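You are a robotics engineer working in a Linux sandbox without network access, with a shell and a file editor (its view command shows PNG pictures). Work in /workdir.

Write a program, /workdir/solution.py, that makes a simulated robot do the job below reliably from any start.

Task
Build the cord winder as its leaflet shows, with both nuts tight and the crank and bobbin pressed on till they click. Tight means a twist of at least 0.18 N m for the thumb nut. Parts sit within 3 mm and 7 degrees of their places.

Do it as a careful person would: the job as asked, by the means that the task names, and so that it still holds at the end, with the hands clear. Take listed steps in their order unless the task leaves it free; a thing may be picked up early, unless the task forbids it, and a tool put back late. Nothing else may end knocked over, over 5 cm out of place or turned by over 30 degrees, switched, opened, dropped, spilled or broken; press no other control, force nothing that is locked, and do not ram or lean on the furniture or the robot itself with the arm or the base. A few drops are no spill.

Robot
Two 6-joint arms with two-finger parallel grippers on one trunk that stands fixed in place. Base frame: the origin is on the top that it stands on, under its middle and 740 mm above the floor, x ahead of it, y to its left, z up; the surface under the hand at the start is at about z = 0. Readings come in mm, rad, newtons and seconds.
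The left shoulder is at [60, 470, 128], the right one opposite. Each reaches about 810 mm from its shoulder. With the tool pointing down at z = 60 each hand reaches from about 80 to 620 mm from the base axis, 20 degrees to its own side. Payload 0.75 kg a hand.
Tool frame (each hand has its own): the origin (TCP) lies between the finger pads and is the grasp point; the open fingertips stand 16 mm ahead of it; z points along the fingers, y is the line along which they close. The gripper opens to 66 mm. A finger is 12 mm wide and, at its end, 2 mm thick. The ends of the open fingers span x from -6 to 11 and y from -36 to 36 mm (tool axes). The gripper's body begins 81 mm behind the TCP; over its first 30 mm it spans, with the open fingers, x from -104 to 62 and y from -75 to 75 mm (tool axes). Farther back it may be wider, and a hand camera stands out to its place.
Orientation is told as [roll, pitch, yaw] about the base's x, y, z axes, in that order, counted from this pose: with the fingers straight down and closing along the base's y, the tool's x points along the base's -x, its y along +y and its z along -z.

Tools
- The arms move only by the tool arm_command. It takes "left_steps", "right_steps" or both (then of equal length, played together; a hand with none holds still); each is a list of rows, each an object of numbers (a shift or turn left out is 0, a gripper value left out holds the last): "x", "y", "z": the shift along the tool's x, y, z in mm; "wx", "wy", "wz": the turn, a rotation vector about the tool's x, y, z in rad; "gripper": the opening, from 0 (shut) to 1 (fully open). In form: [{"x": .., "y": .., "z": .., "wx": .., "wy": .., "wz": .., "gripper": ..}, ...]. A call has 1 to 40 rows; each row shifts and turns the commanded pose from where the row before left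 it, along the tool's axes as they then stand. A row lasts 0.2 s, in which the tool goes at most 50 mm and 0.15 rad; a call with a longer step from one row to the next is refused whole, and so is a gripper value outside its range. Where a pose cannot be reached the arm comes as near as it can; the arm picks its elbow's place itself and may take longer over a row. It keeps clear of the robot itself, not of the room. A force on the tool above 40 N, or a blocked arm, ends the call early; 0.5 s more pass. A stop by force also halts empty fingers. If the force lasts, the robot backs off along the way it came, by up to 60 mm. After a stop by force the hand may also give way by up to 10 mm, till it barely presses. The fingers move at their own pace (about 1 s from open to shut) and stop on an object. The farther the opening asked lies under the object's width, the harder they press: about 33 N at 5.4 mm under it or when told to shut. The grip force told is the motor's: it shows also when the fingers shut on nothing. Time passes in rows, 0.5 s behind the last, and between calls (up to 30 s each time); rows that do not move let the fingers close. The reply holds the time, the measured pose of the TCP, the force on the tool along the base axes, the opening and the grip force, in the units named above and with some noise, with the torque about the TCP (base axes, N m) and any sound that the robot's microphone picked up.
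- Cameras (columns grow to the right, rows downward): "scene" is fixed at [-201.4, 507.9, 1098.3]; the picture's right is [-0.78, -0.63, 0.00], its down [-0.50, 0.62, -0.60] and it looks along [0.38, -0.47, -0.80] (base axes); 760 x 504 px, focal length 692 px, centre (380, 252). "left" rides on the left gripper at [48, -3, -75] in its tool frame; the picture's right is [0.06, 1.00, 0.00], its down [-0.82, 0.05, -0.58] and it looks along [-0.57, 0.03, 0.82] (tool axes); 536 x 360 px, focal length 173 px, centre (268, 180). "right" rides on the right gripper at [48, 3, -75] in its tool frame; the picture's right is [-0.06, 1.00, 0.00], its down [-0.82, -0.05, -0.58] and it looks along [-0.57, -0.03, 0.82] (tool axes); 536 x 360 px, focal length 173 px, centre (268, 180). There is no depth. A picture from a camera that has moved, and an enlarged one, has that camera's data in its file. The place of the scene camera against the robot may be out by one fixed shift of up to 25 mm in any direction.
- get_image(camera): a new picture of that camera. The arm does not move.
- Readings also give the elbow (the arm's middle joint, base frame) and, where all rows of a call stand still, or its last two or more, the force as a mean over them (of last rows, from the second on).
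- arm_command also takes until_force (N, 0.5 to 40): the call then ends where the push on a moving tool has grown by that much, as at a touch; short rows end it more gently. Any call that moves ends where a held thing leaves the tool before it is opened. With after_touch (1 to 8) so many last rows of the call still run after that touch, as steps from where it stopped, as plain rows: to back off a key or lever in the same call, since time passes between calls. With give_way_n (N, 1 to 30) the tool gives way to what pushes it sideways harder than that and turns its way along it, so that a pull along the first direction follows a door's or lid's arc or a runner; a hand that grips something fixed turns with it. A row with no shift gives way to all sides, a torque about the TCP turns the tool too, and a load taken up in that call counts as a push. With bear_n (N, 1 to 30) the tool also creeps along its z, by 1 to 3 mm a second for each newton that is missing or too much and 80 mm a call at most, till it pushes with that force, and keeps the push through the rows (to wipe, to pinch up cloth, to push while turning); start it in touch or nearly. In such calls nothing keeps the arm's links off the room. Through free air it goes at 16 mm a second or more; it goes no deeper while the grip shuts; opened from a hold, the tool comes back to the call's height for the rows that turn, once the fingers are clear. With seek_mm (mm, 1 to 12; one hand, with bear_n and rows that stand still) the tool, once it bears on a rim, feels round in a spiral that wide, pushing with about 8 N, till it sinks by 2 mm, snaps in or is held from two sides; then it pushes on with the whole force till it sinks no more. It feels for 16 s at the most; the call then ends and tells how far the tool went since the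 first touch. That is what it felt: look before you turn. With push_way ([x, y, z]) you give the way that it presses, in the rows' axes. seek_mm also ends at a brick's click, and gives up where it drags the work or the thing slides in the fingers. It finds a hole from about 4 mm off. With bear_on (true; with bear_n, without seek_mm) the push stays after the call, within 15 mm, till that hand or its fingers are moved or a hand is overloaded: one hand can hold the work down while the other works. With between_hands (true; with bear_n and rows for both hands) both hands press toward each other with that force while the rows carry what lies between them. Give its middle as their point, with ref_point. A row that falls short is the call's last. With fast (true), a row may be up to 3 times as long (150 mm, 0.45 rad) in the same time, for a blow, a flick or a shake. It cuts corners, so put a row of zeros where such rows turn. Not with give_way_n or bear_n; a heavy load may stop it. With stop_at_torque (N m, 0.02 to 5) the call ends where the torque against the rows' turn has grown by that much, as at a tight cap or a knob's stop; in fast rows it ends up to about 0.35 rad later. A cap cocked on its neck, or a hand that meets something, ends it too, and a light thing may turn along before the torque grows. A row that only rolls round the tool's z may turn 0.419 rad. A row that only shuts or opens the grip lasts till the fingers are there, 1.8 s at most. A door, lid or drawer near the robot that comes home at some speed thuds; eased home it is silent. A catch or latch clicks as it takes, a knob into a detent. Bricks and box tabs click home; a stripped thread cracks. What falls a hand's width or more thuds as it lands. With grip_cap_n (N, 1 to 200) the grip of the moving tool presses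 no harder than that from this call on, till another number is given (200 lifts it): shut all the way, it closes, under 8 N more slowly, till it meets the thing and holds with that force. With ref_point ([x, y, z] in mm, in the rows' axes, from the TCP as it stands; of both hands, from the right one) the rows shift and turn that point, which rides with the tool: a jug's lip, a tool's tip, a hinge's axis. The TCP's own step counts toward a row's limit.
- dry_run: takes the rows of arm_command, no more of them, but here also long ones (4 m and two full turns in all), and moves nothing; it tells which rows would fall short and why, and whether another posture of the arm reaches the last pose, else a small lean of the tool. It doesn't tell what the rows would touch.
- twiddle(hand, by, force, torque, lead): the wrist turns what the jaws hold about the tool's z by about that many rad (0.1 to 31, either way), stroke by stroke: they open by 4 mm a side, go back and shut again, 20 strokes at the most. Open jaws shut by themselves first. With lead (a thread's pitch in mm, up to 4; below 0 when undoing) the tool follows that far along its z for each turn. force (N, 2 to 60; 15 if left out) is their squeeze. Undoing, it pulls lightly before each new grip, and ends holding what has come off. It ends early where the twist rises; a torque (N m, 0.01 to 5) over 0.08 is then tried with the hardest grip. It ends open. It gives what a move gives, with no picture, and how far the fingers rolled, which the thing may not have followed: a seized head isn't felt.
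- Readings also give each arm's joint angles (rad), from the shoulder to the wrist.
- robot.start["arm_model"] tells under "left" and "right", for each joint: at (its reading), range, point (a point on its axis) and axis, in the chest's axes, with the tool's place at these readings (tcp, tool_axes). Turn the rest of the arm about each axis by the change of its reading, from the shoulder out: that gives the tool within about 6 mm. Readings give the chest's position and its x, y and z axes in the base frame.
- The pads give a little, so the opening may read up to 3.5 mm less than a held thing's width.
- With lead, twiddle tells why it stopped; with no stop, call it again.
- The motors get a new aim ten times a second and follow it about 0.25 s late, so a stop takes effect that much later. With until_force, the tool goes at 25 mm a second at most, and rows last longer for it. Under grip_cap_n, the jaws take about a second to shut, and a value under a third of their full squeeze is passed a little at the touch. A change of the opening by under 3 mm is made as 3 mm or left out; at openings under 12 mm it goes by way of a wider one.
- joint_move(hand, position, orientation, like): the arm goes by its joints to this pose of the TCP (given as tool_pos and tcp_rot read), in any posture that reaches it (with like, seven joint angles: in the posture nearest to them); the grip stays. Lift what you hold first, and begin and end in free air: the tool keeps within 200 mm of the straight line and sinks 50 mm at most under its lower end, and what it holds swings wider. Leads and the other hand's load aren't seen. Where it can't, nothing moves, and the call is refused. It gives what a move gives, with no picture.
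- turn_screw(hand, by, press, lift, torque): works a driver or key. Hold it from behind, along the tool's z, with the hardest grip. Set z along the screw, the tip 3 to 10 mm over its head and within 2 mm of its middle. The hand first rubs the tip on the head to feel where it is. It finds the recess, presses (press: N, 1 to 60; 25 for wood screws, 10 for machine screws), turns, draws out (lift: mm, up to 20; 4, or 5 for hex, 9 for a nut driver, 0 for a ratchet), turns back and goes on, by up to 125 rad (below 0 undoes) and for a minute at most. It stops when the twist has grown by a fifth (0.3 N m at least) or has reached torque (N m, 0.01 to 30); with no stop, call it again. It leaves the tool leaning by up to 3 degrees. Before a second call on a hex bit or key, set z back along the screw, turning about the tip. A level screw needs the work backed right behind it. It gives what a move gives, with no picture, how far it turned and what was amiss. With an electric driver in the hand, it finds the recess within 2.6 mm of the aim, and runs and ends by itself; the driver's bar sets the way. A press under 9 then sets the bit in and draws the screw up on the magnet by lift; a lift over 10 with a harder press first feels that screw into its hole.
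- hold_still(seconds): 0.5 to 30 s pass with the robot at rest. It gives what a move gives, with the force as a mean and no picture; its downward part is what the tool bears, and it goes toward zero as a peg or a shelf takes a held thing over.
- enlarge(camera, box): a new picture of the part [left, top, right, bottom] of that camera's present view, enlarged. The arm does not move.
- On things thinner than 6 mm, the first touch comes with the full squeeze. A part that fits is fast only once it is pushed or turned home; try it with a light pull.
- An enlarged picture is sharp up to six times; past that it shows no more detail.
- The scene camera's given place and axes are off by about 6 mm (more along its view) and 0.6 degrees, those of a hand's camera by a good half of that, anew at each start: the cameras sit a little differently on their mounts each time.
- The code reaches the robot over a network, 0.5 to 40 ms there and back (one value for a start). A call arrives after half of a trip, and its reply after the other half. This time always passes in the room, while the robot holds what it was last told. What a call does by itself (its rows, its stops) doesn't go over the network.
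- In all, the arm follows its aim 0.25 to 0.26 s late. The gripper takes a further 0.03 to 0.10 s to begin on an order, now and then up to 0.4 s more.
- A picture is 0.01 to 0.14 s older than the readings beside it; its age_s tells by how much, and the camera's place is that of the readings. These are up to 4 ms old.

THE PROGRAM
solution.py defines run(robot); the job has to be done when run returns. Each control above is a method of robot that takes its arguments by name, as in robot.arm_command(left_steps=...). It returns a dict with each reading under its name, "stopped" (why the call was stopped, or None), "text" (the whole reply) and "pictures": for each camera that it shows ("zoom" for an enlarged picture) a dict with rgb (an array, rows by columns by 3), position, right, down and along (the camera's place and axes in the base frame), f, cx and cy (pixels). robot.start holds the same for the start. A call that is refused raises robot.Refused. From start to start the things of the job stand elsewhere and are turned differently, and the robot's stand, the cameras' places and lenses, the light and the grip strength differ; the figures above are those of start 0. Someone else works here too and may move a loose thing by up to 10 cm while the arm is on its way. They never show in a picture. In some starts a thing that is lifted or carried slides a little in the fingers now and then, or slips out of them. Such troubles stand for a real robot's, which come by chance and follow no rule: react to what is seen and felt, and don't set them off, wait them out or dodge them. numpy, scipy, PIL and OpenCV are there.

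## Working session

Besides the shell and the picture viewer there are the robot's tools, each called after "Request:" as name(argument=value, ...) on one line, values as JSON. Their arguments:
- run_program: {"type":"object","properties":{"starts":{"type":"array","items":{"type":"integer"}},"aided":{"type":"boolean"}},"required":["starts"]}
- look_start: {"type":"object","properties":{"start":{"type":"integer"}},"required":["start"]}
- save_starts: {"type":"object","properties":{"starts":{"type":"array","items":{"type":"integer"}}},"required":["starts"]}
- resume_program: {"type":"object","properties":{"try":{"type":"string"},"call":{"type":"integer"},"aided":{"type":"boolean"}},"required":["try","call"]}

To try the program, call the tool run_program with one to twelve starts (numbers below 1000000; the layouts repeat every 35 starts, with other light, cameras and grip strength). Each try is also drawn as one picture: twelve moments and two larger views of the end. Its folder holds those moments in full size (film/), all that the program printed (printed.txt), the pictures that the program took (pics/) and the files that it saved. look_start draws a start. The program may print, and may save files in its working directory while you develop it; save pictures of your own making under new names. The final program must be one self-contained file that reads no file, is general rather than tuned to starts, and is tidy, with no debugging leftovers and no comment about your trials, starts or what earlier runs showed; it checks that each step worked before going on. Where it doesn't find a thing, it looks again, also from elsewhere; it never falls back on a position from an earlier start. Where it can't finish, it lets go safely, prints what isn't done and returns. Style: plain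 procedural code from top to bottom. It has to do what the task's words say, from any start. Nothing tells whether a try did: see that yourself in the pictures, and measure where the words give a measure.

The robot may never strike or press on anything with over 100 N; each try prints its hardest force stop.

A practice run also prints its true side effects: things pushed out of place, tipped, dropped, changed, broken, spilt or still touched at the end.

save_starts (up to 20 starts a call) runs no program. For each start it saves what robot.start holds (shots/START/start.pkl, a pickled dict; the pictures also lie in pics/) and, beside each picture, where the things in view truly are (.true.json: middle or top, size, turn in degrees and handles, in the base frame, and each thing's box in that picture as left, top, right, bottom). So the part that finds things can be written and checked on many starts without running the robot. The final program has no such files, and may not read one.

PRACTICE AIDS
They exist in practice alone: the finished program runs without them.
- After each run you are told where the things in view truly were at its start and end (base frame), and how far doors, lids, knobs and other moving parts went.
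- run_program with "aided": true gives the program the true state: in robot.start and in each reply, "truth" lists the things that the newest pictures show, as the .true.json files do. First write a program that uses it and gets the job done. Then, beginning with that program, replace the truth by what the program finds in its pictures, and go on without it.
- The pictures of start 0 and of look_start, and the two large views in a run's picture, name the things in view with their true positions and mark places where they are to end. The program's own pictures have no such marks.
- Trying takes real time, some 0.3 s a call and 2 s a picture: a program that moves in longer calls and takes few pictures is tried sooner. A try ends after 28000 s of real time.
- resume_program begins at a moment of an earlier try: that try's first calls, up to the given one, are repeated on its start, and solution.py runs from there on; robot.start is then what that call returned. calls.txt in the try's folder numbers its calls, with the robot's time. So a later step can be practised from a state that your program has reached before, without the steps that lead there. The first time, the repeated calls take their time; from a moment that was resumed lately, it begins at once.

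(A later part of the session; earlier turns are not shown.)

```bash
cd /workdir && cat build.sh && wc -l src/*.py && cat src/30_arms.py src/45_travel.py
```

```text
#!/bin/bash
# build.sh            -> final solution.py
# build.sh exp.py     -> solution.py with dev helpers and an experiment appended
cd /workdir
cat src/*.py > lib.py
if [ -n "$1" ]; then cat lib.py dev_which.py dev_hooks.py "$1" > solution.py; else cp lib.py solution.py; fi
python3 -m py_compile solution.py
   115 src/10_geometry.py
   142 src/20_models.py
   293 src/30_arms.py
   295 src/40_pictures.py
   110 src/45_travel.py
   138 src/50_calibration.py
   253 src/55_finding.py
   210 src/60_planning.py
   214 src/70_handling.py
   256 src/80_building.py
   105 src/90_main.py
  2131 total


# ---------------------------------------------------------------- arms

JOINTS = [0, 1, 3, 4, 5, 6]
# Half the dead band that friction gives each joint.
SLACK = np.array([0.0055, 0.016, 0.0095, 0.007, 0.008, 0.0065])
# N mm for each rad that a joint is forced off its aim.
STIFFNESS = np.array([265e3, 265e3, 227e3, 37e3, 37e3, 10e3])
# A swing that takes every joint across its dead band.
SWAY = np.array([0.014, -0.028, 0.017, 0.017, -0.017, 0.015])
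FULL_OPENING = 66.0


def camera_pose(picture):
    u, _, v = np.linalg.svd(np.array([picture['right'], picture['down'], picture['along']], float).T)
    return placed(u @ v, picture['position'])


def read_tool(reply, hand):
    rotation = Rotation.from_euler('xyz', reply[hand + '_tcp_rot']).as_matrix()
    return placed(rotation @ DOWN[:3, :3], reply[hand + '_tool_pos'])


def make_arm(robot, hand, clicks):
    """An arm's model and state. Its last joint is counted the way in which the tool turns about its own z.

    clicks is the list in which both arms note the clicks that they hear.
    """
    model = robot.start['arm_model'][hand]
    chest = np.array(robot.start['chest position'])
    axes = np.array(model['axis'])[JOINTS]
    u, _, v = np.linalg.svd(np.array(model['tool_axes']).T)
    signs = np.r_[np.ones(5), np.sign(axes[5] @ (u @ v)[:, 2])]
    mount = inv(read_tool(robot.start, hand)) @ camera_pose(robot.start['pictures'][hand])
    arm = dict(robot=robot, hand=hand, signs=signs, at=np.array(model['at'])[JOINTS] * signs,
               range=np.array(model['range'])[JOINTS], points=np.array(model['point'])[JOINTS] + chest,
               axes=axes * (signs / norm(axes, axis=1))[:, None], tool=placed(u @ v, model['tcp'] + chest),
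               errors=np.zeros(11), mount=mount, f=robot.start['pictures'][hand]['f'], load=None, clicks=clicks)
    arm['shoulder'] = arm['points'][1]
    read(arm, robot.start)
    anchor(arm)
    return arm


def chain(arm, q):
    """The tool's pose as the robot reckons it, and the Jacobian there."""
    frame, points, axes = np.eye(4), [], []
    for point, axis, angle in zip(arm['points'], arm['axes'], q - arm['at']):
        points.append(moved(frame, point))
        axes.append(frame[:3, :3] @ axis)
        rotation = turn(axis * angle)
        frame = frame @ placed(rotation, point - rotation @ point)
    frame = frame @ arm['tool']
    return frame, np.c_[np.cross(axes, frame[:3, 3] - points), axes].T


def true_chain(arm, q):
    """Like chain, with the joint offsets, the bending and the lean of the stand that were measured."""
    errors = arm['errors']
    levers = np.sin([q[1], q[1] + q[2], q[1] + q[2] + q[4]])
    bending = errors[6:9] * [0.6 * levers[0] + 0.4 * levers[1], levers[1] + 0.2 * levers[2], levers[2]]
    frame, jacobian = chain(arm, q + errors[:6] + [0, bending[0], bending[1], 0, bending[2], 0])
    return pose(rx=errors[9], ry=errors[10]) @ frame, jacobian


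def tool_pose(arm):
    return true_chain(arm, arm['q'])[0]


def solve(arm, goal, q=None, model=true_chain):
    """Joint angles that put the tool at the goal, or None if there are none nearby."""
    if q is None:
        out = goal[:3, 3] - 200 * goal[:3, 2] - arm['shoulder']
        azimuth = np.arctan2(out[1], out[0]) * np.sign(arm['axes'][0, 2])
        spread = np.arccos(min(norm(out) / 606, 0.98))
        upper = np.arctan2(norm(out[:2]), out[2]) - spread
        q = np.array([azimuth, upper, 2 * spread, 0, PI - upper - 2 * spread, 0])
        q[5] = numbers(inv(chain(arm, q)[0]) @ goal)[5]
    for _ in range(15):
        frame, jacobian = model(arm, q)
        step = np.linalg.lstsq(jacobian, gap(frame, goal), rcond=None)[0]
        largest = abs(step).max()
        q = q + step * min(1, 0.5 / (largest + 1e-12))
        if largest < 2e-4:
            return q
    return None


def stretch(arm, goal):
    """How far the wrist is from the shoulder with the tool at the goal."""
    return norm(goal[:3, 3] - 200 * goal[:3, 2] - arm['shoulder'])


def elbow_room(arm, goal):
    """How much farther the elbow may swing out past the arm's base, where a wall may stand."""
    out = goal[:3, 3] - 200 * goal[:3, 2] - arm['shoulder']
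    upper = np.arctan2(norm(out[:2]), out[2]) - np.arccos(min(norm(out) / 606, 1)) - 0.2
    return 72 - 300 * np.sin(upper) * out[1] / norm(out[:2]) * np.sign(arm['shoulder'][1])


def reachable(arm, goal):
    """Joint angles for the goal if it lies comfortably within the arm's reach, else None."""
    if stretch(arm, goal) > 582 or elbow_room(arm, goal) < 15:
        return None
    q = solve(arm, goal)
    if q is None:
        return None
    q[5] = wrapped(q[5])
    inside = (q > arm['range'][:, 0] + 0.03).all() and (q < arm['range'][:, 1] - 0.03).all()
    return q if inside and q[4] > 0.3 and abs(q[3]) < 1.6 else None


def aim_for(arm, q):
    """The aim about which the joints hang at these angles, in the middle of their dead bands."""
    return q - (0, 0.014 + 0.011 * np.sin(q[1]), 0.008, 0, 0, 0) + arm['trim']


def retrim(arm, q, share):
    """Learns from how the joints have missed the angles that they were to come to rest at."""
    arm['trim'] = np.clip(arm['trim'] + share * (q - arm['q']), -0.04, 0.04)


def read(arm, reply):
    """Takes an arm's state from a reply. The tool's pose tells the joint angles more finely than they are read."""
    hand = arm['hand']
    q = np.array(reply[hand + '_joint angles'])[JOINTS] * arm['signs']
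    finer = solve(arm, read_tool(reply, hand), q, chain)
    arm['q'] = q if finer is None else finer
    arm['opening'] = reply[hand + '_opening']
    arm['force'] = np.array(reply.get(hand + '_mean force', reply[hand + '_contact_force']))
    arm['clicks'] += [line for line in reply['text'].splitlines()
                      if line.startswith('heard') and ('snap' in line or 'click' in line)]
    arm['reply'] = reply


def anchor(arm):
    """Takes the arm to be at rest in the middle of its dead band, and counts the next moves from there."""
    arm['trim'] = np.zeros(6)
    arm['aim'] = aim_for(arm, arm['q'])
    arm['told'] = chain(arm, arm['aim'])[0]


def send(arm, rows):
    """Plays some rows. Returns why they were stopped, if they were."""
    for first in range(0, len(rows), 40):
        read(arm, arm['robot'].arm_command(**{arm['hand'] + '_steps': rows[first:first + 40]}))
        if arm['reply']['stopped'] or 'out of reach' in arm['reply']['text']:
            anchor(arm)
            break
    return arm['reply']['stopped']


def roll(arm, angle):
    """Turns the wrist alone. Returns the twist about the upright that it then meets, in N m."""
    count = int(abs(angle) / 0.4) + 1
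    each = round(angle / count, 4)
    arm['aim'] = arm['aim'] + np.eye(6)[5] * each * count
    arm['told'] = arm['told'] @ pose(rz=each * count)
    send(arm, [dict(wz=each)] * count)
    return arm['reply'][arm['hand'] + '_moment'][2]


def drive(arm, aims, opening=None):
    """Sends a row for each joint aim, or more where it is too far for one."""
    rows = []
    for aim in aims:
        step = numbers(inv(arm['told']) @ chain(arm, aim)[0])
        for part in np.linspace(arm['aim'], aim, int(max(norm(step[:3]) / 45, norm(step[3:]) / 0.135)) + 2)[1:]:
            step = numbers(inv(arm['told']) @ chain(arm, part)[0])
            step = np.r_[step[:3].round(1), step[3:].round(4)]
            arm['told'] = arm['told'] @ pose(*step)
            rows.append(dict(zip(('x', 'y', 'z', 'wx', 'wy', 'wz'), step.tolist())))
        arm['aim'] = aim
    if opening is not None:
        rows[0]['gripper'] = float(np.clip(opening / FULL_OPENING, 0, 1))
    if send(arm, rows):
        raise RuntimeError('the %s arm was %s' % (arm['hand'], arm['reply']['stopped']))


def swaying(aim, sway=SWAY):
    """Aims that swing ever less about one aim, which leaves the joints in the middle of their dead bands."""
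    return [aim + sway * (1 - i / 10) * (-1) ** (i // 2) for i in range(8)] + [aim]


def line(arm, start, end, via=None, pace=30.0):
    """Joint angles, a row apart, that take the tool from start to end: straight, or curved toward via."""
    a, b = (true_chain(arm, q)[0] for q in (start, end))
    via = (a[:3, 3] + b[:3, 3]) / 2 if via is None else via
    length = 2 * max(norm(via - a[:3, 3]), norm(via - b[:3, 3]))
    swing = sum(abs(numbers(inv(true_chain(arm, start + (end - start) * s)[0])
                            @ true_chain(arm, start + (end - start) * (s + 0.25))[0])[3:]) for s in np.arange(4) / 4)
    count = int(max(length / pace, norm(swing) / 0.11)) + 2
    speeds = np.minimum(np.minimum(np.arange(count) + 1, count - np.arange(count)), 2)
    path = [start]
    for s in np.cumsum(speeds) / speeds.sum():
        goal = true_chain(arm, start + (end - start) * s)[0]
        goal[:3, 3] = (1 - s) ** 2 * a[:3, 3] + 2 * s * (1 - s) * via + s ** 2 * b[:3, 3]
        path.append(solve(arm, goal, path[-1]))
        if path[-1] is None:
            return None


def follow(arm, path, calm=True, opening=None):
    """Drives along a path, leading each joint by its dead band, and comes to rest at the end."""
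    leads = 0.8 * SLACK * np.clip((path[1:] - path[:-1]) / 0.002, -1, 1)
    aims = [aim_for(arm, q) + lead for q, lead in zip(path[1:], leads)]
    rest = aim_for(arm, path[-1])
    drive(arm, aims + (swaying(rest) if calm else [aims[-1], rest]), opening)
    if calm:
        retrim(arm, path[-1], 0.5)


def slide(arm, goal, calm=False, opening=None, pace=12.0):
    """Moves the tool straight to a pose nearby."""
    end = None if goal is None else solve(arm, goal, arm['q'])
    path = None if end is None else line(arm, arm['q'], end, pace=pace)
    if path is None:
        raise RuntimeError('a pose is out of reach')
    follow(arm, path, calm, opening)


def shoulder_step(arm, q, drop):
    """The change of the joints with which the shoulder alone lowers the tool by this much."""
    return np.eye(6)[1] * drop / -true_chain(arm, q)[1][2, 1]


def poise(arm, goal, height, within, probes):
    """Brings the tool to rest so far above the goal that the shoulder alone will lower it there.

    The other joints then stay in their dead bands, which makes the landing exact. It is judged at
    the probes, points in the frame of the tool.
    """
    end = solve(arm, goal, arm['q'])
    if end is None:
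        raise RuntimeError('a pose is out of reach')
    above = end - shoulder_step(arm, end, height)
    for count in range(8):
        aim = aim_for(arm, above)
        drive(arm, swaying(aim - shoulder_step(arm, end, 3)) + [aim + 0.8 * SLACK * np.eye(6)[1]] * 2)
        drop = tool_pose(arm)[2, 3] - goal[2, 3]
        landing = true_chain(arm, arm['q'] + shoulder_step(arm, arm['q'], drop))[0]
        miss = norm((moved(landing, probes) - moved(goal, probes))[:, :2], axis=1).max()
        if miss < within * (1 + count / 6) and drop > 1.5:
            break
        if drop > height + 6 and count:
            raise RuntimeError('something is in the way of the %s hand' % arm['hand'])
        retrim(arm, above, np.clip(miss / 4, 0.4, 0.8))


def springiness(arm):
    """How far the tool gives way upward for each newton."""
    return (true_chain(arm, arm['q'])[1][2] ** 2 / STIFFNESS).sum()


def dip(arm, height, force):
    """Goes on lowering the tool by the shoulder alone, to a height or till it presses with about this force."""
    spare = force * springiness(arm) + 1
    for _ in range(6):
        before = tool_pose(arm)[2, 3]
        stride = min(before - height, spare)
        if stride < 0.7:
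            break
        step = shoulder_step(arm, arm['q'], stride)
        drive(arm, [arm['aim'] + step] * 2)
        spare -= stride - (before - tool_pose(arm)[2, 3])


def bear_down(arm, most):
    """Presses straight down, harder by steps, till something clicks or the force is reached; then eases off."""
    rest, step = arm['aim'], -3 * true_chain(arm, arm['q'])[1][2] / STIFFNESS
    for _ in range(int(most / 3) + 5):
        if arm['clicks'] or arm['force'][2] > most or norm(arm['force']) > most + 3:
            break
        drive(arm, [arm['aim'] + step] * 3)
    drive(arm, np.linspace(arm['aim'], rest, 4)[1:])


def withdraw(arm, height):
    """Takes back a dip, and lifts the tool by the shoulder alone, so that it drags nothing aside."""
    aim = arm['aim'].copy()
    aim[1] = aim_for(arm, arm['q'])[1] - SLACK[1]
    drive(arm, [aim, aim - shoulder_step(arm, arm['q'], height)])


def set_fingers(arm, opening):
    drive(arm, [arm['aim']], opening)


def relax(arm):
    """Takes the strain off an arm that leans on something."""
    drive(arm, [aim_for(arm, arm['q'])] * 2)


# ---------------------------------------------------------------- getting about

BODY = np.array([(x, y, z) for x in (-104, -20, 62) for y in (-75, 0, 75) for z in (-81, -130)], float)
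SWING = 135.0
POLE_RADIUS, BASE_RADIUS = 45.0, 75.0
# A wall may stand this far to the side of an arm's base.
WALL = 120.0


def chart_room(job, tall):
    """Stores how far each cell of the grid lies from anything tall; below zero, it lies inside."""
    tall = tall | (norm(GRID, axis=2) < POLE_RADIUS)
    for arm in job['arms'].values():
        tall = tall | (norm(GRID - arm['shoulder'][:2], axis=2) < BASE_RADIUS)
        tall = tall | (GRID[..., 1] * np.sign(arm['shoulder'][1]) > abs(arm['shoulder'][1]) + WALL)
    outside, inside = (cv2.distanceTransform(np.uint8(mask), cv2.DIST_L2, 5) for mask in (~tall, tall))
    job['room'] = (outside - inside) * CELL


def charted(chart, points):
    """The values of a top view under some points."""
    return sample(chart, (np.atleast_2d(points)[None, :, :2] - GRID[0, 0]) / CELL + 0.5, cv2.BORDER_REPLICATE)[0]


def headroom(job, arm, tool):
    """How far the gripper's body and the arm stay from tall things, the table and the work."""
    body = moved(tool, BODY)
    forearm = np.linspace(arm['shoulder'], moved(tool, (0, 0, -200)), 20)
    over_board = (abs(moved(inv(job['board']), body)[:, :2]) < (160, 80)).all(1) if 'board' in job else False
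    return min(charted(job['room'], body).min(), norm(forearm[:, :2], axis=1).min() - POLE_RADIUS - 30,
               (body[:, 2] - np.where(over_board, job['top'], 10)).min(), elbow_room(arm, tool))


def lifted(arm, frame, height):
    """The pose raised to a height, and leaned as little as the arm's reach allows; or None."""
    position = np.r_[frame[:2, 3], max(height, frame[2, 3])]
    axis = np.cross(position - arm['shoulder'], (0, 0, 1))
    for lean in sorted(np.arange(-0.9, 0.9, 0.06), key=abs):
        leaned = placed(turn(axis / norm(axis) * lean) @ frame[:3, :3], position)
        if reachable(arm, leaned) is not None:
            return leaned
    return None


def in_the_open(job, arm, frame):
    """The pose shifted to the nearest spot where the hand can roll freely."""
    near = abs(norm(GRID - arm['shoulder'][:2], axis=2) - 380) < 150
    spots = GRID[near & (job['room'] >= min(SWING, job['room'][near].max()))]
    return placed(frame[:3, :3], np.r_[spots[np.argmin(norm(spots - frame[:2, 3], axis=1))], frame[2, 3]])


def route(arm, stops, bend):
    """One path from where the arm is through some poses, or None; its longest leg is bent along the base's x."""
    ends = [None if stop is None else reachable(arm, stop) for stop in stops]
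    if any(q is None for q in ends):
        return None
    spots = np.array([frame[:3, 3] for frame in [tool_pose(arm)] + stops])
    longest = np.argmax(norm(np.diff(spots[:, :2], axis=0), axis=1))
    path = [arm['q']]
    for leg, end in enumerate(ends):
        if abs(end - path[-1]).max() > 0.01 or len(path) == 1 and leg == len(ends) - 1:
            piece = line(arm, path[-1], end, spots[leg:leg + 2].mean(0) + (bend * (leg == longest), 0, 0))
            if piece is None:
                return None
            path += list(piece[1:])
    path[-1] = ends[-1]


def hang(arm, tool):
    """How far the fingers and what they hold reach below the tool's origin."""
    things = fingers_at(tool, FULL_OPENING) + ([thing(arm['load'], tool)] if arm['load'] else [])
    return tool[2, 3] - min(moved(frame, corners(solids))[:, 2].min() for solids, frame in things)


def travel(job, arm, goal, opening=None):
    """Takes the tool up, across at a height that clears the work, and down to the goal, round whatever is tall."""
    if goal is None:
        raise RuntimeError('a pose is out of reach')
    ends = tool_pose(arm), goal
    height = job['top'] + max(hang(arm, frame) for frame in ends) + 22
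    up, down = (lifted(arm, frame, height) for frame in ends)
    hubs = [lifted(arm, in_the_open(job, arm, frame), height) for frame in ends]
    wanted = min(15, *(headroom(job, arm, frame) - 3 for frame in ends))
    best, path = -np.inf, None
    for stops, bend in ([], 0), ([], 120), (hubs, 0), (hubs, 120), (hubs, -120), (hubs, 240):
        candidate = route(arm, [up, *stops, down, goal], bend)
        room = -np.inf if candidate is None else min(headroom(job, arm, true_chain(arm, q)[0]) for q in candidate)
        if room > best:
            best, path = room, candidate
        if best >= wanted:
            break
    if path is None:
        raise RuntimeError('the %s arm has no way to a pose' % arm['hand'])
    follow(arm, path, True, opening)


def park(job, arm):
    """Takes an arm out of the way, to its own side."""
    goal = pose(280, 0.85 * arm['shoulder'][1], 200, rz=-0.3 * np.sign(arm['shoulder'][1])) @ DOWN
    if norm(gap(tool_pose(arm), goal)[:3]) > 30:
        travel(job, arm, goal)


def take_turn(job, hand):
    """Parks the other arm and returns this one."""
    park(job, job['arms']['left' if hand == 'right' else 'right'])
    return job['arms'][hand]
```

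```bash
cd /workdir && cat src/80_building.py
```

```text
# ---------------------------------------------------------------- building

# The least twist of a tight nut in N m, and its thread's pitch and the length that engages.
TIGHT, PITCH, THREAD = 0.18, 1.0, 6.0
# For the parts that are pressed on: the height of the top, and the opening of the fingers that press it.
PRESSED = dict(bobbin=(30, 23), crank=(13.6, 0))
# How far beside its pin a part is aimed at each attempt.
OFFSETS = [(0, 0)] * 3 + [(0.9 * np.cos(a), 0.9 * np.sin(a)) for a in np.arange(6) * 2.1 + np.arange(6) // 3]


def sight_base(job, arm):
    """Measures the board's pose afresh from where the hand is. Returns whether it is found about where it was."""
    tiles = snap(arm, WIDE)
    screens = assembled(job) + ([thing(arm['load'], tiles[0]['tool'])] if arm['load'] else [])
    fits, frame = [], job['board']
    for shifts in [(0, 0)], [(0, y) for y in range(-24, 25, 8)], [(x, 0) for x in range(-40, 41, 8)]:
        fits += [fit_board(tiles, frame @ pose(*shift), screens, (6, 3, 1.5, 0.8), (3, 3, 0.05, 0.0005, 0.0005, 0.03))
                 for shift in shifts]
        frame, slab, pins = max(fits, key=lambda result: result[1] + result[2] / 2)
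        if slab > 0.78 and pins > 0.35 and norm(gap(frame, job['board'])[:3]) < 2:
            break
    if slab > 0.6:
        job['board'] = level(frame)
    return slab > 0.6


def seek_base(job, arm):
    """Looks for a board that is not where it was, from high above and from several sides."""
    for number, roll in enumerate((0, 1.5, -1.5, 2.6, -2.6)):
        goal = board_view(job, arm, roll, 2.4 * number, 280)
        if goal is not None:
            travel(job, arm, goal)
            both = sight_board(job, snap(arm, WIDE))
            if both:
                job['board'] = level(both[0][0])
                return
    raise RuntimeError('the base is not to be seen')


def sight_pin(job, arm, step):
    """Shifts the board's pose to a close-up of the step's pin, or of all that the cover goes onto."""
    if step['pin'] is None:
        marks = BOARD[1:] + [solid(moved(part['pose'], piece['points']), piece['paint'])
                             for part in job['built'] for piece in KINDS[part['kind']]['solids']]
        tiles, screens = close_ups(arm, 'cover', raised(job['board'] @ step['seat'], -10), 12), []
        spread = (1.5, 1.5, 0.5, 0.002, 0.002, 0.004)
    else:
        x, y, radius, tip = step['pin']
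        marks = [pin(x, y, radius, tip)] + rims(tip, radius - 0.75, x=x, y=y)
        tiles = snap(arm, [box_around(arm, moved(job['board'], [(x, y, tip)]), 0)])
        screens = [thing(arm['load'], tiles[0]['tool'])]
        screens += [(solids if tip < 80 else [piece for piece in solids if piece['paint'] != 'steel'], frame)
                    for solids, frame in assembled(job)]
        spread = (1.5, 1.5, 0.01, 0.0001, 0.0001, 0.0001)
    frame, support, _ = fit(marks, job['board'], tiles, screens, spread, (3, 1.6, 0.9, 0.5), 0.4)
    if support.sum() / (len(support) + 10) > 0.4:
        job['board'] = level(frame)


def tool_for(job, arm, seat, height):
    """The tool's pose that holds the load over its seat, with its foot at this height."""
    return job['board'] @ raised(seat, height - seat[2, 3]) @ inv(arm['load']['pose'])


def foot_height(arm, step):
    """The height of the held part's underside at its highest bore."""
    return moved(tool_pose(arm) @ arm['load']['pose'], step['bores'])[:, 2].max()


def over_seat(job, arm, seat, back=0.0):
    """The pose that holds the load clear over its seat, or so far back from there; None if out of reach."""
    tool = tool_for(job, arm, seat, seat[2, 3])
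    ahead = tool[:3, 0] * (1, 1, 0) / norm(tool[:2, 0])
    return lifted(arm, pose(*(-back * ahead)) @ tool, job['top'] + hang(arm, tool) + 9)


def peek_pose(job, arm, step, seat):
    """A pose near the seat from which the camera looks past the load at the pin, as straight down as can be."""
    best = np.inf, over_seat(job, arm, seat)
    for back in range(-20, 100, 10) if step['pin'] else ():
        tool = over_seat(job, arm, seat, back)
        if tool is not None and headroom(job, arm, tool) > 12:
            tip = moved(job['board'], (*step['pin'][:2], step['pin'][3]))
            view = dict(camera=tool @ arm['mount'], f=arm['f'], centre=np.array([WIDTH, HEIGHT]) / 2)
            ray = np.linspace(view['camera'][:3, 3], tip, 50)
            free = clearance(ray, [thing(arm['load'], tool)] + fingers_at(tool, arm['opening'])).min()
            if free > 6 and pixels(view, tip)[1] > 22 and norm((ray[0] - tip)[:2]) < best[0]:
                best = norm((ray[0] - tip)[:2]), tool
    return best[1]


def enter(job, arm, step):
    """Carries the held part to its pin and gets its bore over the tip. Returns the seat that it is bound for."""
    for _ in range(3):
        cost, seat = best_seat(job, arm, step, arm['load']['pose'], arm['opening'], obstacles(job, None))
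        if cost > 150:
            raise RuntimeError('the place of the %s is out of reach' % step['name'])
        travel(job, arm, peek_pose(job, arm, step, seat))
        if sight_base(job, arm):
            break
        seek_base(job, arm)
    for count, offset in enumerate(OFFSETS):
        if count:
            withdraw(arm, 12)
            slide(arm, over_seat(job, arm, seat))
            slide(arm, peek_pose(job, arm, step, seat), calm=True)
            sight_base(job, arm)
        sight_load(arm)
        sight_pin(job, arm, step)
        slide(arm, over_seat(job, arm, seat), calm=step['pin'] is None)
        slide(arm, tool_for(job, arm, seat, step['entry'] + 7))
        sight_load(arm)
        goal = pose(*offset) @ tool_for(job, arm, seat, step['entry'] - 1)
        poise(arm, goal, 5, 0.5, moved(arm['load']['pose'], step['bores']))
        dip(arm, tool_for(job, arm, seat, step['last'] - 6)[2, 3], 2.5)
        if foot_height(arm, step) < step['last'] - 2.5:
            sight_load(arm)
            if foot_height(arm, step) < step['last'] - 2.5:
                return seat
    raise RuntimeError('the %s does not go onto its pin' % step['name'])


def lower(job, arm, step, seat):
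    """Slides the held part down its pin to its seat, and rocks it where it catches."""
    catches = 0
    while foot_height(arm, step) > seat[2, 3] + 0.8:
        before = foot_height(arm, step)
        slide(arm, tool_for(job, arm, seat, max(before - 10, seat[2, 3] - 1.5 - 2.5 * catches)), pace=6)
        if foot_height(arm, step) > before - 1:
            catches += 1
            if foot_height(arm, step) < seat[2, 3] + 2.5 + 2 * (step['kind'] in PRESSED):
                break
            if catches > 4:
                raise RuntimeError('the %s catches on its way down' % step['name'])
            if step['kind'] == 'cover':
                aside = pose(*turn((0, 0, catches * PI / 2)) @ (2.5, 0, 0))
                slide(arm, aside @ tool_for(job, arm, seat, foot_height(arm, step) - 2.5))
            drive(arm, swaying(arm['aim'], np.eye(6)[5] * 0.12 * (step['kind'] in GEARS[1:]) + 0.7 * SWAY))


def swing_room(job, arm):
    """The two angles between which the wrist can roll with the hand clear of everything tall."""
    ends = []
    for way in -1, 1:
        q = arm['q'].copy()
        while way * q[5] < 2.75 and headroom(job, arm, true_chain(arm, q + np.eye(6)[5] * 0.1 * way)[0]) > 5:
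            q[5] += 0.1 * way
        ends.append(q[5])
    return ends


def regrip(job, arm, nut, angle):
    """Opens the fingers round a nut on its stud, rolls the wrist to an angle, and grips it by its middle again."""
    set_fingers(arm, KINDS['nut']['width'] + 9)
    roll(arm, angle - arm['q'][5])
    nut['pose'], support = fit_resting(job, 'nut', [nut['pose']], close_ups(arm, 'nut', nut['pose'], 10), 6, 1)
    if support < 0.5:
        raise RuntimeError('the nut is not between the fingers')
    tool = tool_pose(arm)
    x, y, z = moved(inv(tool), nut['pose'][:3, 3])
    if abs(x) > 2 or abs(y) > 2.5 or not 17.5 < z < 23.5:
        grip(job, arm, nut, tool)
    else:
        set_fingers(arm, 0)
    if not holding(arm):
        raise RuntimeError('the fingers have lost the nut')


def screw_on(job, arm, step):
    """Runs the held nut down its stud stroke by stroke, and tightens it in small steps while measuring the twist.

    Fingers that slip far round a tight nut roll off it, so they take a new grip after every few such steps.
    """
    first, last = swing_room(job, arm)
    rest = min(foot_height(arm, step) - step['seat'][2, 3], THREAD)
    nut = dict(kind='nut', on_pin=True,
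               pose=raised(level(tool_pose(arm) @ arm['load']['pose']), step['seat'][2, 3] + rest))
    turned, slipped, strained, twists = 0.0, 0.0, 0, []
    while turned < 70 and strained < 25:
        angle = 0.07 if strained else 1.05 if turned < (rest - 1.2) * 2 * PI / PITCH else 0.27
        if arm['q'][5] + angle > last + 0.2 or arm['reply']['stopped']:
            regrip(job, arm, nut, first)
            slipped = 0.0
        elif slipped > 0.2 or strained % 5 == 4:
            regrip(job, arm, nut, arm['q'][5] + (PI / 2 if arm['q'][5] < first + PI / 2 else -PI / 2))
            slipped = 0.0
        twists.append(roll(arm, angle))
        met = np.array(twists) - min(np.median(twists[:20]), 0.07)
        turned, slipped, strained = turned + angle, slipped + angle * (met[-1] > 0.2), (strained + 1) * (met[-1] > 0.09)
        twist = np.sort(met[-strained:])[-3:].mean()
        if strained >= 6 and twist > TIGHT + (0.09 if strained < 16 else 0.02):
            print('%s: tight at %.2f N m' % (step['name'], twist))
            return
    raise RuntimeError('the %s does not get tight' % step['name'])


def press_on(job, arm, step, seat):
    """Presses the part that rests on its shaft home with the fingertips."""
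    top, opening = PRESSED[step['kind']]
    held = arm['load']['pose']
    let_go(job, arm)
    for _ in range(3):
        if arm['clicks']:
            return
        goal = job['board'] @ seat @ inv(held)
        goal = pose(*moved(job['board'] @ seat, (0, 0, top + 2)), rz=heading(goal) + PI)
        goal = goal @ DOWN @ pose(x=-PAD_X, z=-FINGER_TIP)
        slide(arm, raised(goal, 12), opening=opening)
        poise(arm, goal, 5, 1.2, TIP_CORNERS)
        dip(arm, goal[2, 3] - 3, 4)
        bear_down(arm, 32)
        rise(job, arm)
        set_fingers(arm, FULL_OPENING)
        sight_base(job, arm)
    if not arm['clicks']:
        job['upturned'] = step['kind'] in REVERSIBLE
        raise RuntimeError('the %s does not click' % step['name'])


def sight_on_pin(job, arm, step, seat, heights):
    """The pose on the board of a part that is seen on its pin, sought at some heights over its seat; or None."""
    kind, fits = KINDS[step['kind']], []
    tiles = close_ups(arm, step['kind'], job['board'] @ raised(seat, np.mean(heights)), 8 + max(heights))
    for height in heights:
        guess = job['board'] @ raised(seat, height)
        frame, support = fit_part(kind, guess, tiles, assembled(job), (1, 1, 2, 0.03, 0.03, 0.1), 3)
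        aside = (moved(inv(job['board']) @ frame, step['bores']) - moved(seat, step['bores']))[:, :2]
        if support > 0.48 and norm(aside, axis=1).max() < 2.5 and tilt(frame) < 0.1 and frame[2, 3] > seat[2, 3] - 3.5:
            fits.append((support, frame))
    if not fits:
        return None
    frame = max(fits, key=lambda result: result[0])[1]
    return inv(job['board']) @ (fit_eye(frame, tiles) if step['kind'] == 'guide' else frame)


def finish(job, arm, seat, step):
    """Brings a part that is held on its pin home, lets go, and checks from above that it sits in its place."""
    arm['load']['on_pin'] = True
    if step['kind'] == 'nut':
        screw_on(job, arm, step)
    else:
        lower(job, arm, step, seat)
    if step['kind'] in PRESSED:
        press_on(job, arm, step, seat)
    else:
        let_go(job, arm)
    frame = sight_on_pin(job, arm, step, seat, [0])
    if frame is None and sight_base(job, arm):
        frame = sight_on_pin(job, arm, step, seat, [0])
    if (frame is None or frame[2, 3] > seat[2, 3] + 2.8
            or step['keyed'] and abs(wrapped(heading(frame) - heading(seat), KINDS[step['kind']]['period'])) > 0.1):
        raise RuntimeError('the %s does not sit in its place' % step['name'])
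    job['built'].append(dict(kind=step['kind'], pose=pose(*seat[:3, 3], rz=heading(frame))))
    job['top'] = max(job['top'], moved(seat, corners(KINDS[step['kind']]['solids']))[:, 2].max())
```

```bash
cd /workdir && cat src/90_main.py src/10_geometry.py; cat full.py; cat ed.py
```

```text
# ---------------------------------------------------------------- the job

def bring(job, step):
    """Fetches a step's part and gets it onto its pin. Returns the arm that holds it, and its seat."""
    for _ in range(5):
        arm, direct = take(job, step)
        if direct:
            return arm, enter(job, arm, step)
        set_down(job, arm, step)
    raise RuntimeError('the %s cannot be taken the right way up' % step['name'])


def free_hands(job, step):
    """Lifts both hands clear. What they carry is set down, and what is on its pin stays there."""
    for arm in job['arms'].values():
        read(arm, arm['robot'].hold_still(seconds=0.5))
        arm['trim'] = np.zeros(6)
        if holding(arm) and not arm['load'].get('on_pin'):
            relax(arm)
            rise(job, arm)
            set_down(job, arm, step)
        else:
            let_go(job, arm)


def regain(job, step):
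    """After a mishap, takes hold of the part again where it was left on its pin, or else seeks and brings it anew.

    A bobbin that would not click is upside down: it is taken off, and brought anew the other way up.
    """
    free_hands(job, step)
    place = job['board'] @ raised(step['seat'], 60) @ DOWN
    arm = take_turn(job, min(job['arms'], key=lambda hand: stretch(job['arms'][hand], place)))
    seek_base(job, arm)
    part, points = dict(kind=step['kind'], pose=job['board'] @ seats(job, step)[0]), obstacles(job, None)
    _, tool = min(((20 * abs(lean) + poor_hold(part, tool) + hindrance(job, arm, tool, width, points), tool)
                   for lean, width, tool in grasps(job, part)), key=lambda option: option[0])
    clear = max(job['top'], step['entry'] + corners(KINDS[step['kind']]['solids'])[:, 2].max())
    travel(job, arm, lifted(arm, tool, clear + 22), FULL_OPENING)
    sight_base(job, arm)
    frame = sight_on_pin(job, arm, step, seats(job, step)[0], np.arange(0, step['last'] - step['seat'][2, 3] - 2, 4))
    if frame is None:
        job['upturned'] = False
        look_around(job)
        return bring(job, step)
    grip(job, arm, dict(part, pose=job['board'] @ frame), tool)
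    if job['upturned']:
        job['upturned'] = False
        rise(job, arm)
        set_down(job, arm, step)
        job['loose'][-1].update(pose=end_for_end(job['loose'][-1]), moves=0)
        return bring(job, step)
    return arm, min(seats(job, step), key=lambda seat: abs(wrapped(heading(seat) - heading(frame))))


def retire(job, arm):
    """Lowers whatever a hand still holds onto what lies under it, lets go, and takes the arm out of the way."""
    if holding(arm):
        tool = tool_pose(arm)
        sink(arm, raised(tool, hang(arm, tool) - tool[2, 3]))
        let_go(job, arm)
    park(job, arm)


def get_ready(job):
    """Finds the board, learns the arms' errors from it, and finds the parts."""
    views = survey(job)
    board = spot_board(refresh(job, views))
    if board is None:
        raise RuntimeError('the base is not to be seen')
    job['board'] = board
    calibrate(job)
    take_stock(job, views)


def run(robot):
    """Builds the parts in one by one. A step that goes wrong is taken up again, a few times at most."""
    clicks = []
    job = dict(arms={hand: make_arm(robot, hand, clicks) for hand in ('left', 'right')}, top=66.0, built=[],
               surveys=0, misses=[], failed=[], upturned=False)
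    chart_room(job, np.zeros(GRID.shape[:2], bool))
    mishaps = 0
    while len(job['built']) < len(STEPS) and mishaps < 8:
        step = STEPS[len(job['built'])]
        try:
            if 'loose' not in job:
                get_ready(job)
            finish(job, *(regain if mishaps else bring)(job, step), step)
        except Exception as trouble:
            print('%s: %s' % (step['name'], trouble))
            mishaps += 1
        else:
            print('%s: in place' % step['name'])
            mishaps = 0
            clicks.clear()
            job['failed'].clear()
    with suppress(Exception):
        free_hands(job, step)
    for arm in job['arms'].values():
        with suppress(Exception):
            retire(job, arm)
    left = [step['name'] for step in STEPS[len(job['built']):]]
    print('Not done: ' + ', '.join(left) if left else 'The cord winder is built.')
"""Builds the cord winder of the leaflet with two arms and their hand cameras.

Everything is found by fitting outlines of simple solid models to pictures.
Lengths are in mm, angles in rad, and a pose is a 4 x 4 matrix.
"""
from contextlib import suppress

import cv2
import numpy as np
from scipy.optimize import least_squares
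from scipy.spatial import ConvexHull, cKDTree
from scipy.spatial.transform import Rotation

inv, norm, PI = np.linalg.inv, np.linalg.norm, np.pi


# ---------------------------------------------------------------- geometry

def turn(vector):
    """A rotation vector as a matrix."""
    return cv2.Rodrigues(np.array(vector, float))[0]


def placed(rotation, position):
    result = np.eye(4)
    result[:3, :3], result[:3, 3] = rotation, position
    return result


def pose(x=0.0, y=0.0, z=0.0, rx=0.0, ry=0.0, rz=0.0):
    """A shift and a rotation vector as a pose."""
    return placed(turn([rx, ry, rz]), (x, y, z))


def numbers(frame):
    """The shift and the rotation vector of a pose."""
    return np.r_[frame[:3, 3], Rotation.from_matrix(frame[:3, :3]).as_rotvec()]


def moved(frame, points):
    return np.asarray(points, float) @ frame[:3, :3].T + frame[:3, 3]


def gap(a, b):
    """The shift and turn from pose a to pose b, along the base axes."""
    return numbers(placed(b[:3, :3] @ a[:3, :3].T, b[:3, 3] - a[:3, 3]))


def wrapped(angle, period=2 * PI):
    return (angle + period / 2) % period - period / 2


def heading(frame):
    """The direction of a pose's x axis, seen from above."""
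    return np.arctan2(frame[1, 0], frame[0, 0])


def tilt(frame):
    """The angle between a pose's z axis and the upright."""
    return np.arccos(np.clip(frame[2, 2], -1, 1))


def flat(frame):
    """Whether a pose is upright or upside down."""
    return abs(frame[2, 2]) > 0.995


def raised(frame, height):
    return pose(z=height) @ frame


def level(frame):
    """The pose under this one that lies flat on the table."""
    return pose(frame[0, 3], frame[1, 3], rz=heading(frame))


def solid(points, paint):
    """The convex hull of some points, with its colour."""
    points = np.array(points, float)
    hull = ConvexHull(points)
    middle = points.mean(0)
    return dict(points=points, planes=np.unique(hull.equations.round(4), axis=0), paint=paint,
                middle=middle, size=norm(points - middle, axis=1).max())


def lathe(profile, paint, x=0.0, y=0.0, sides=40):
    """A round solid from (radius, height) pairs."""
    angles = np.arange(sides) * 2 * PI / sides
    return solid([(x + r * np.cos(a), y + r * np.sin(a), z) for r, z in profile for a in angles], paint)


def drum(radius, low, high, paint, bevel=0.0, x=0.0, y=0.0):
    return lathe([(radius - bevel, low), (radius, low + bevel), (radius, high - bevel), (radius - bevel, high)],
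                 paint, x, y)


def block(xs, ys, zs, paint, rounding=0.0):
    quarter = np.linspace(0, PI / 2, 4 if rounding else 1)
    corner = np.array([(np.cos(a) * np.cos(b), np.sin(a) * np.cos(b), np.sin(b)) for a in quarter for b in quarter])
    return solid(np.vstack([(xs[i], ys[j], zs[k]) + rounding * (corner - 1) * (2 * np.array([i, j, k]) - 1)
                            for i, j, k in np.ndindex(2, 2, 2)]), paint)


def corners(solids):
    return np.vstack([piece['points'] for piece in solids])


def clearance(points, obstacles):
    """About how far each point lies outside all the (solids, pose) obstacles."""
    least = np.full(len(points), np.inf)
    for solids, frame in obstacles:
        local = moved(inv(frame), points)
        for piece in solids:
            least = np.minimum(least, (local @ piece['planes'][:, :3].T + piece['planes'][:, 3]).max(1))
    return least


def run(robot):
    main_run(Counted(robot))
def sub(path, old, new, count=1):
    path='/workdir/'+path; s=open(path).read(); assert old in s, (path, old); open(path,'w').write(s.replace(old,new,count))
def between(path, a, b, new):
    path='/workdir/'+path; s=open(path).read(); i=s.index(a); j=s.index(b,i) if b else len(s); open(path,'w').write(s[:i]+new+s[j:])
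```

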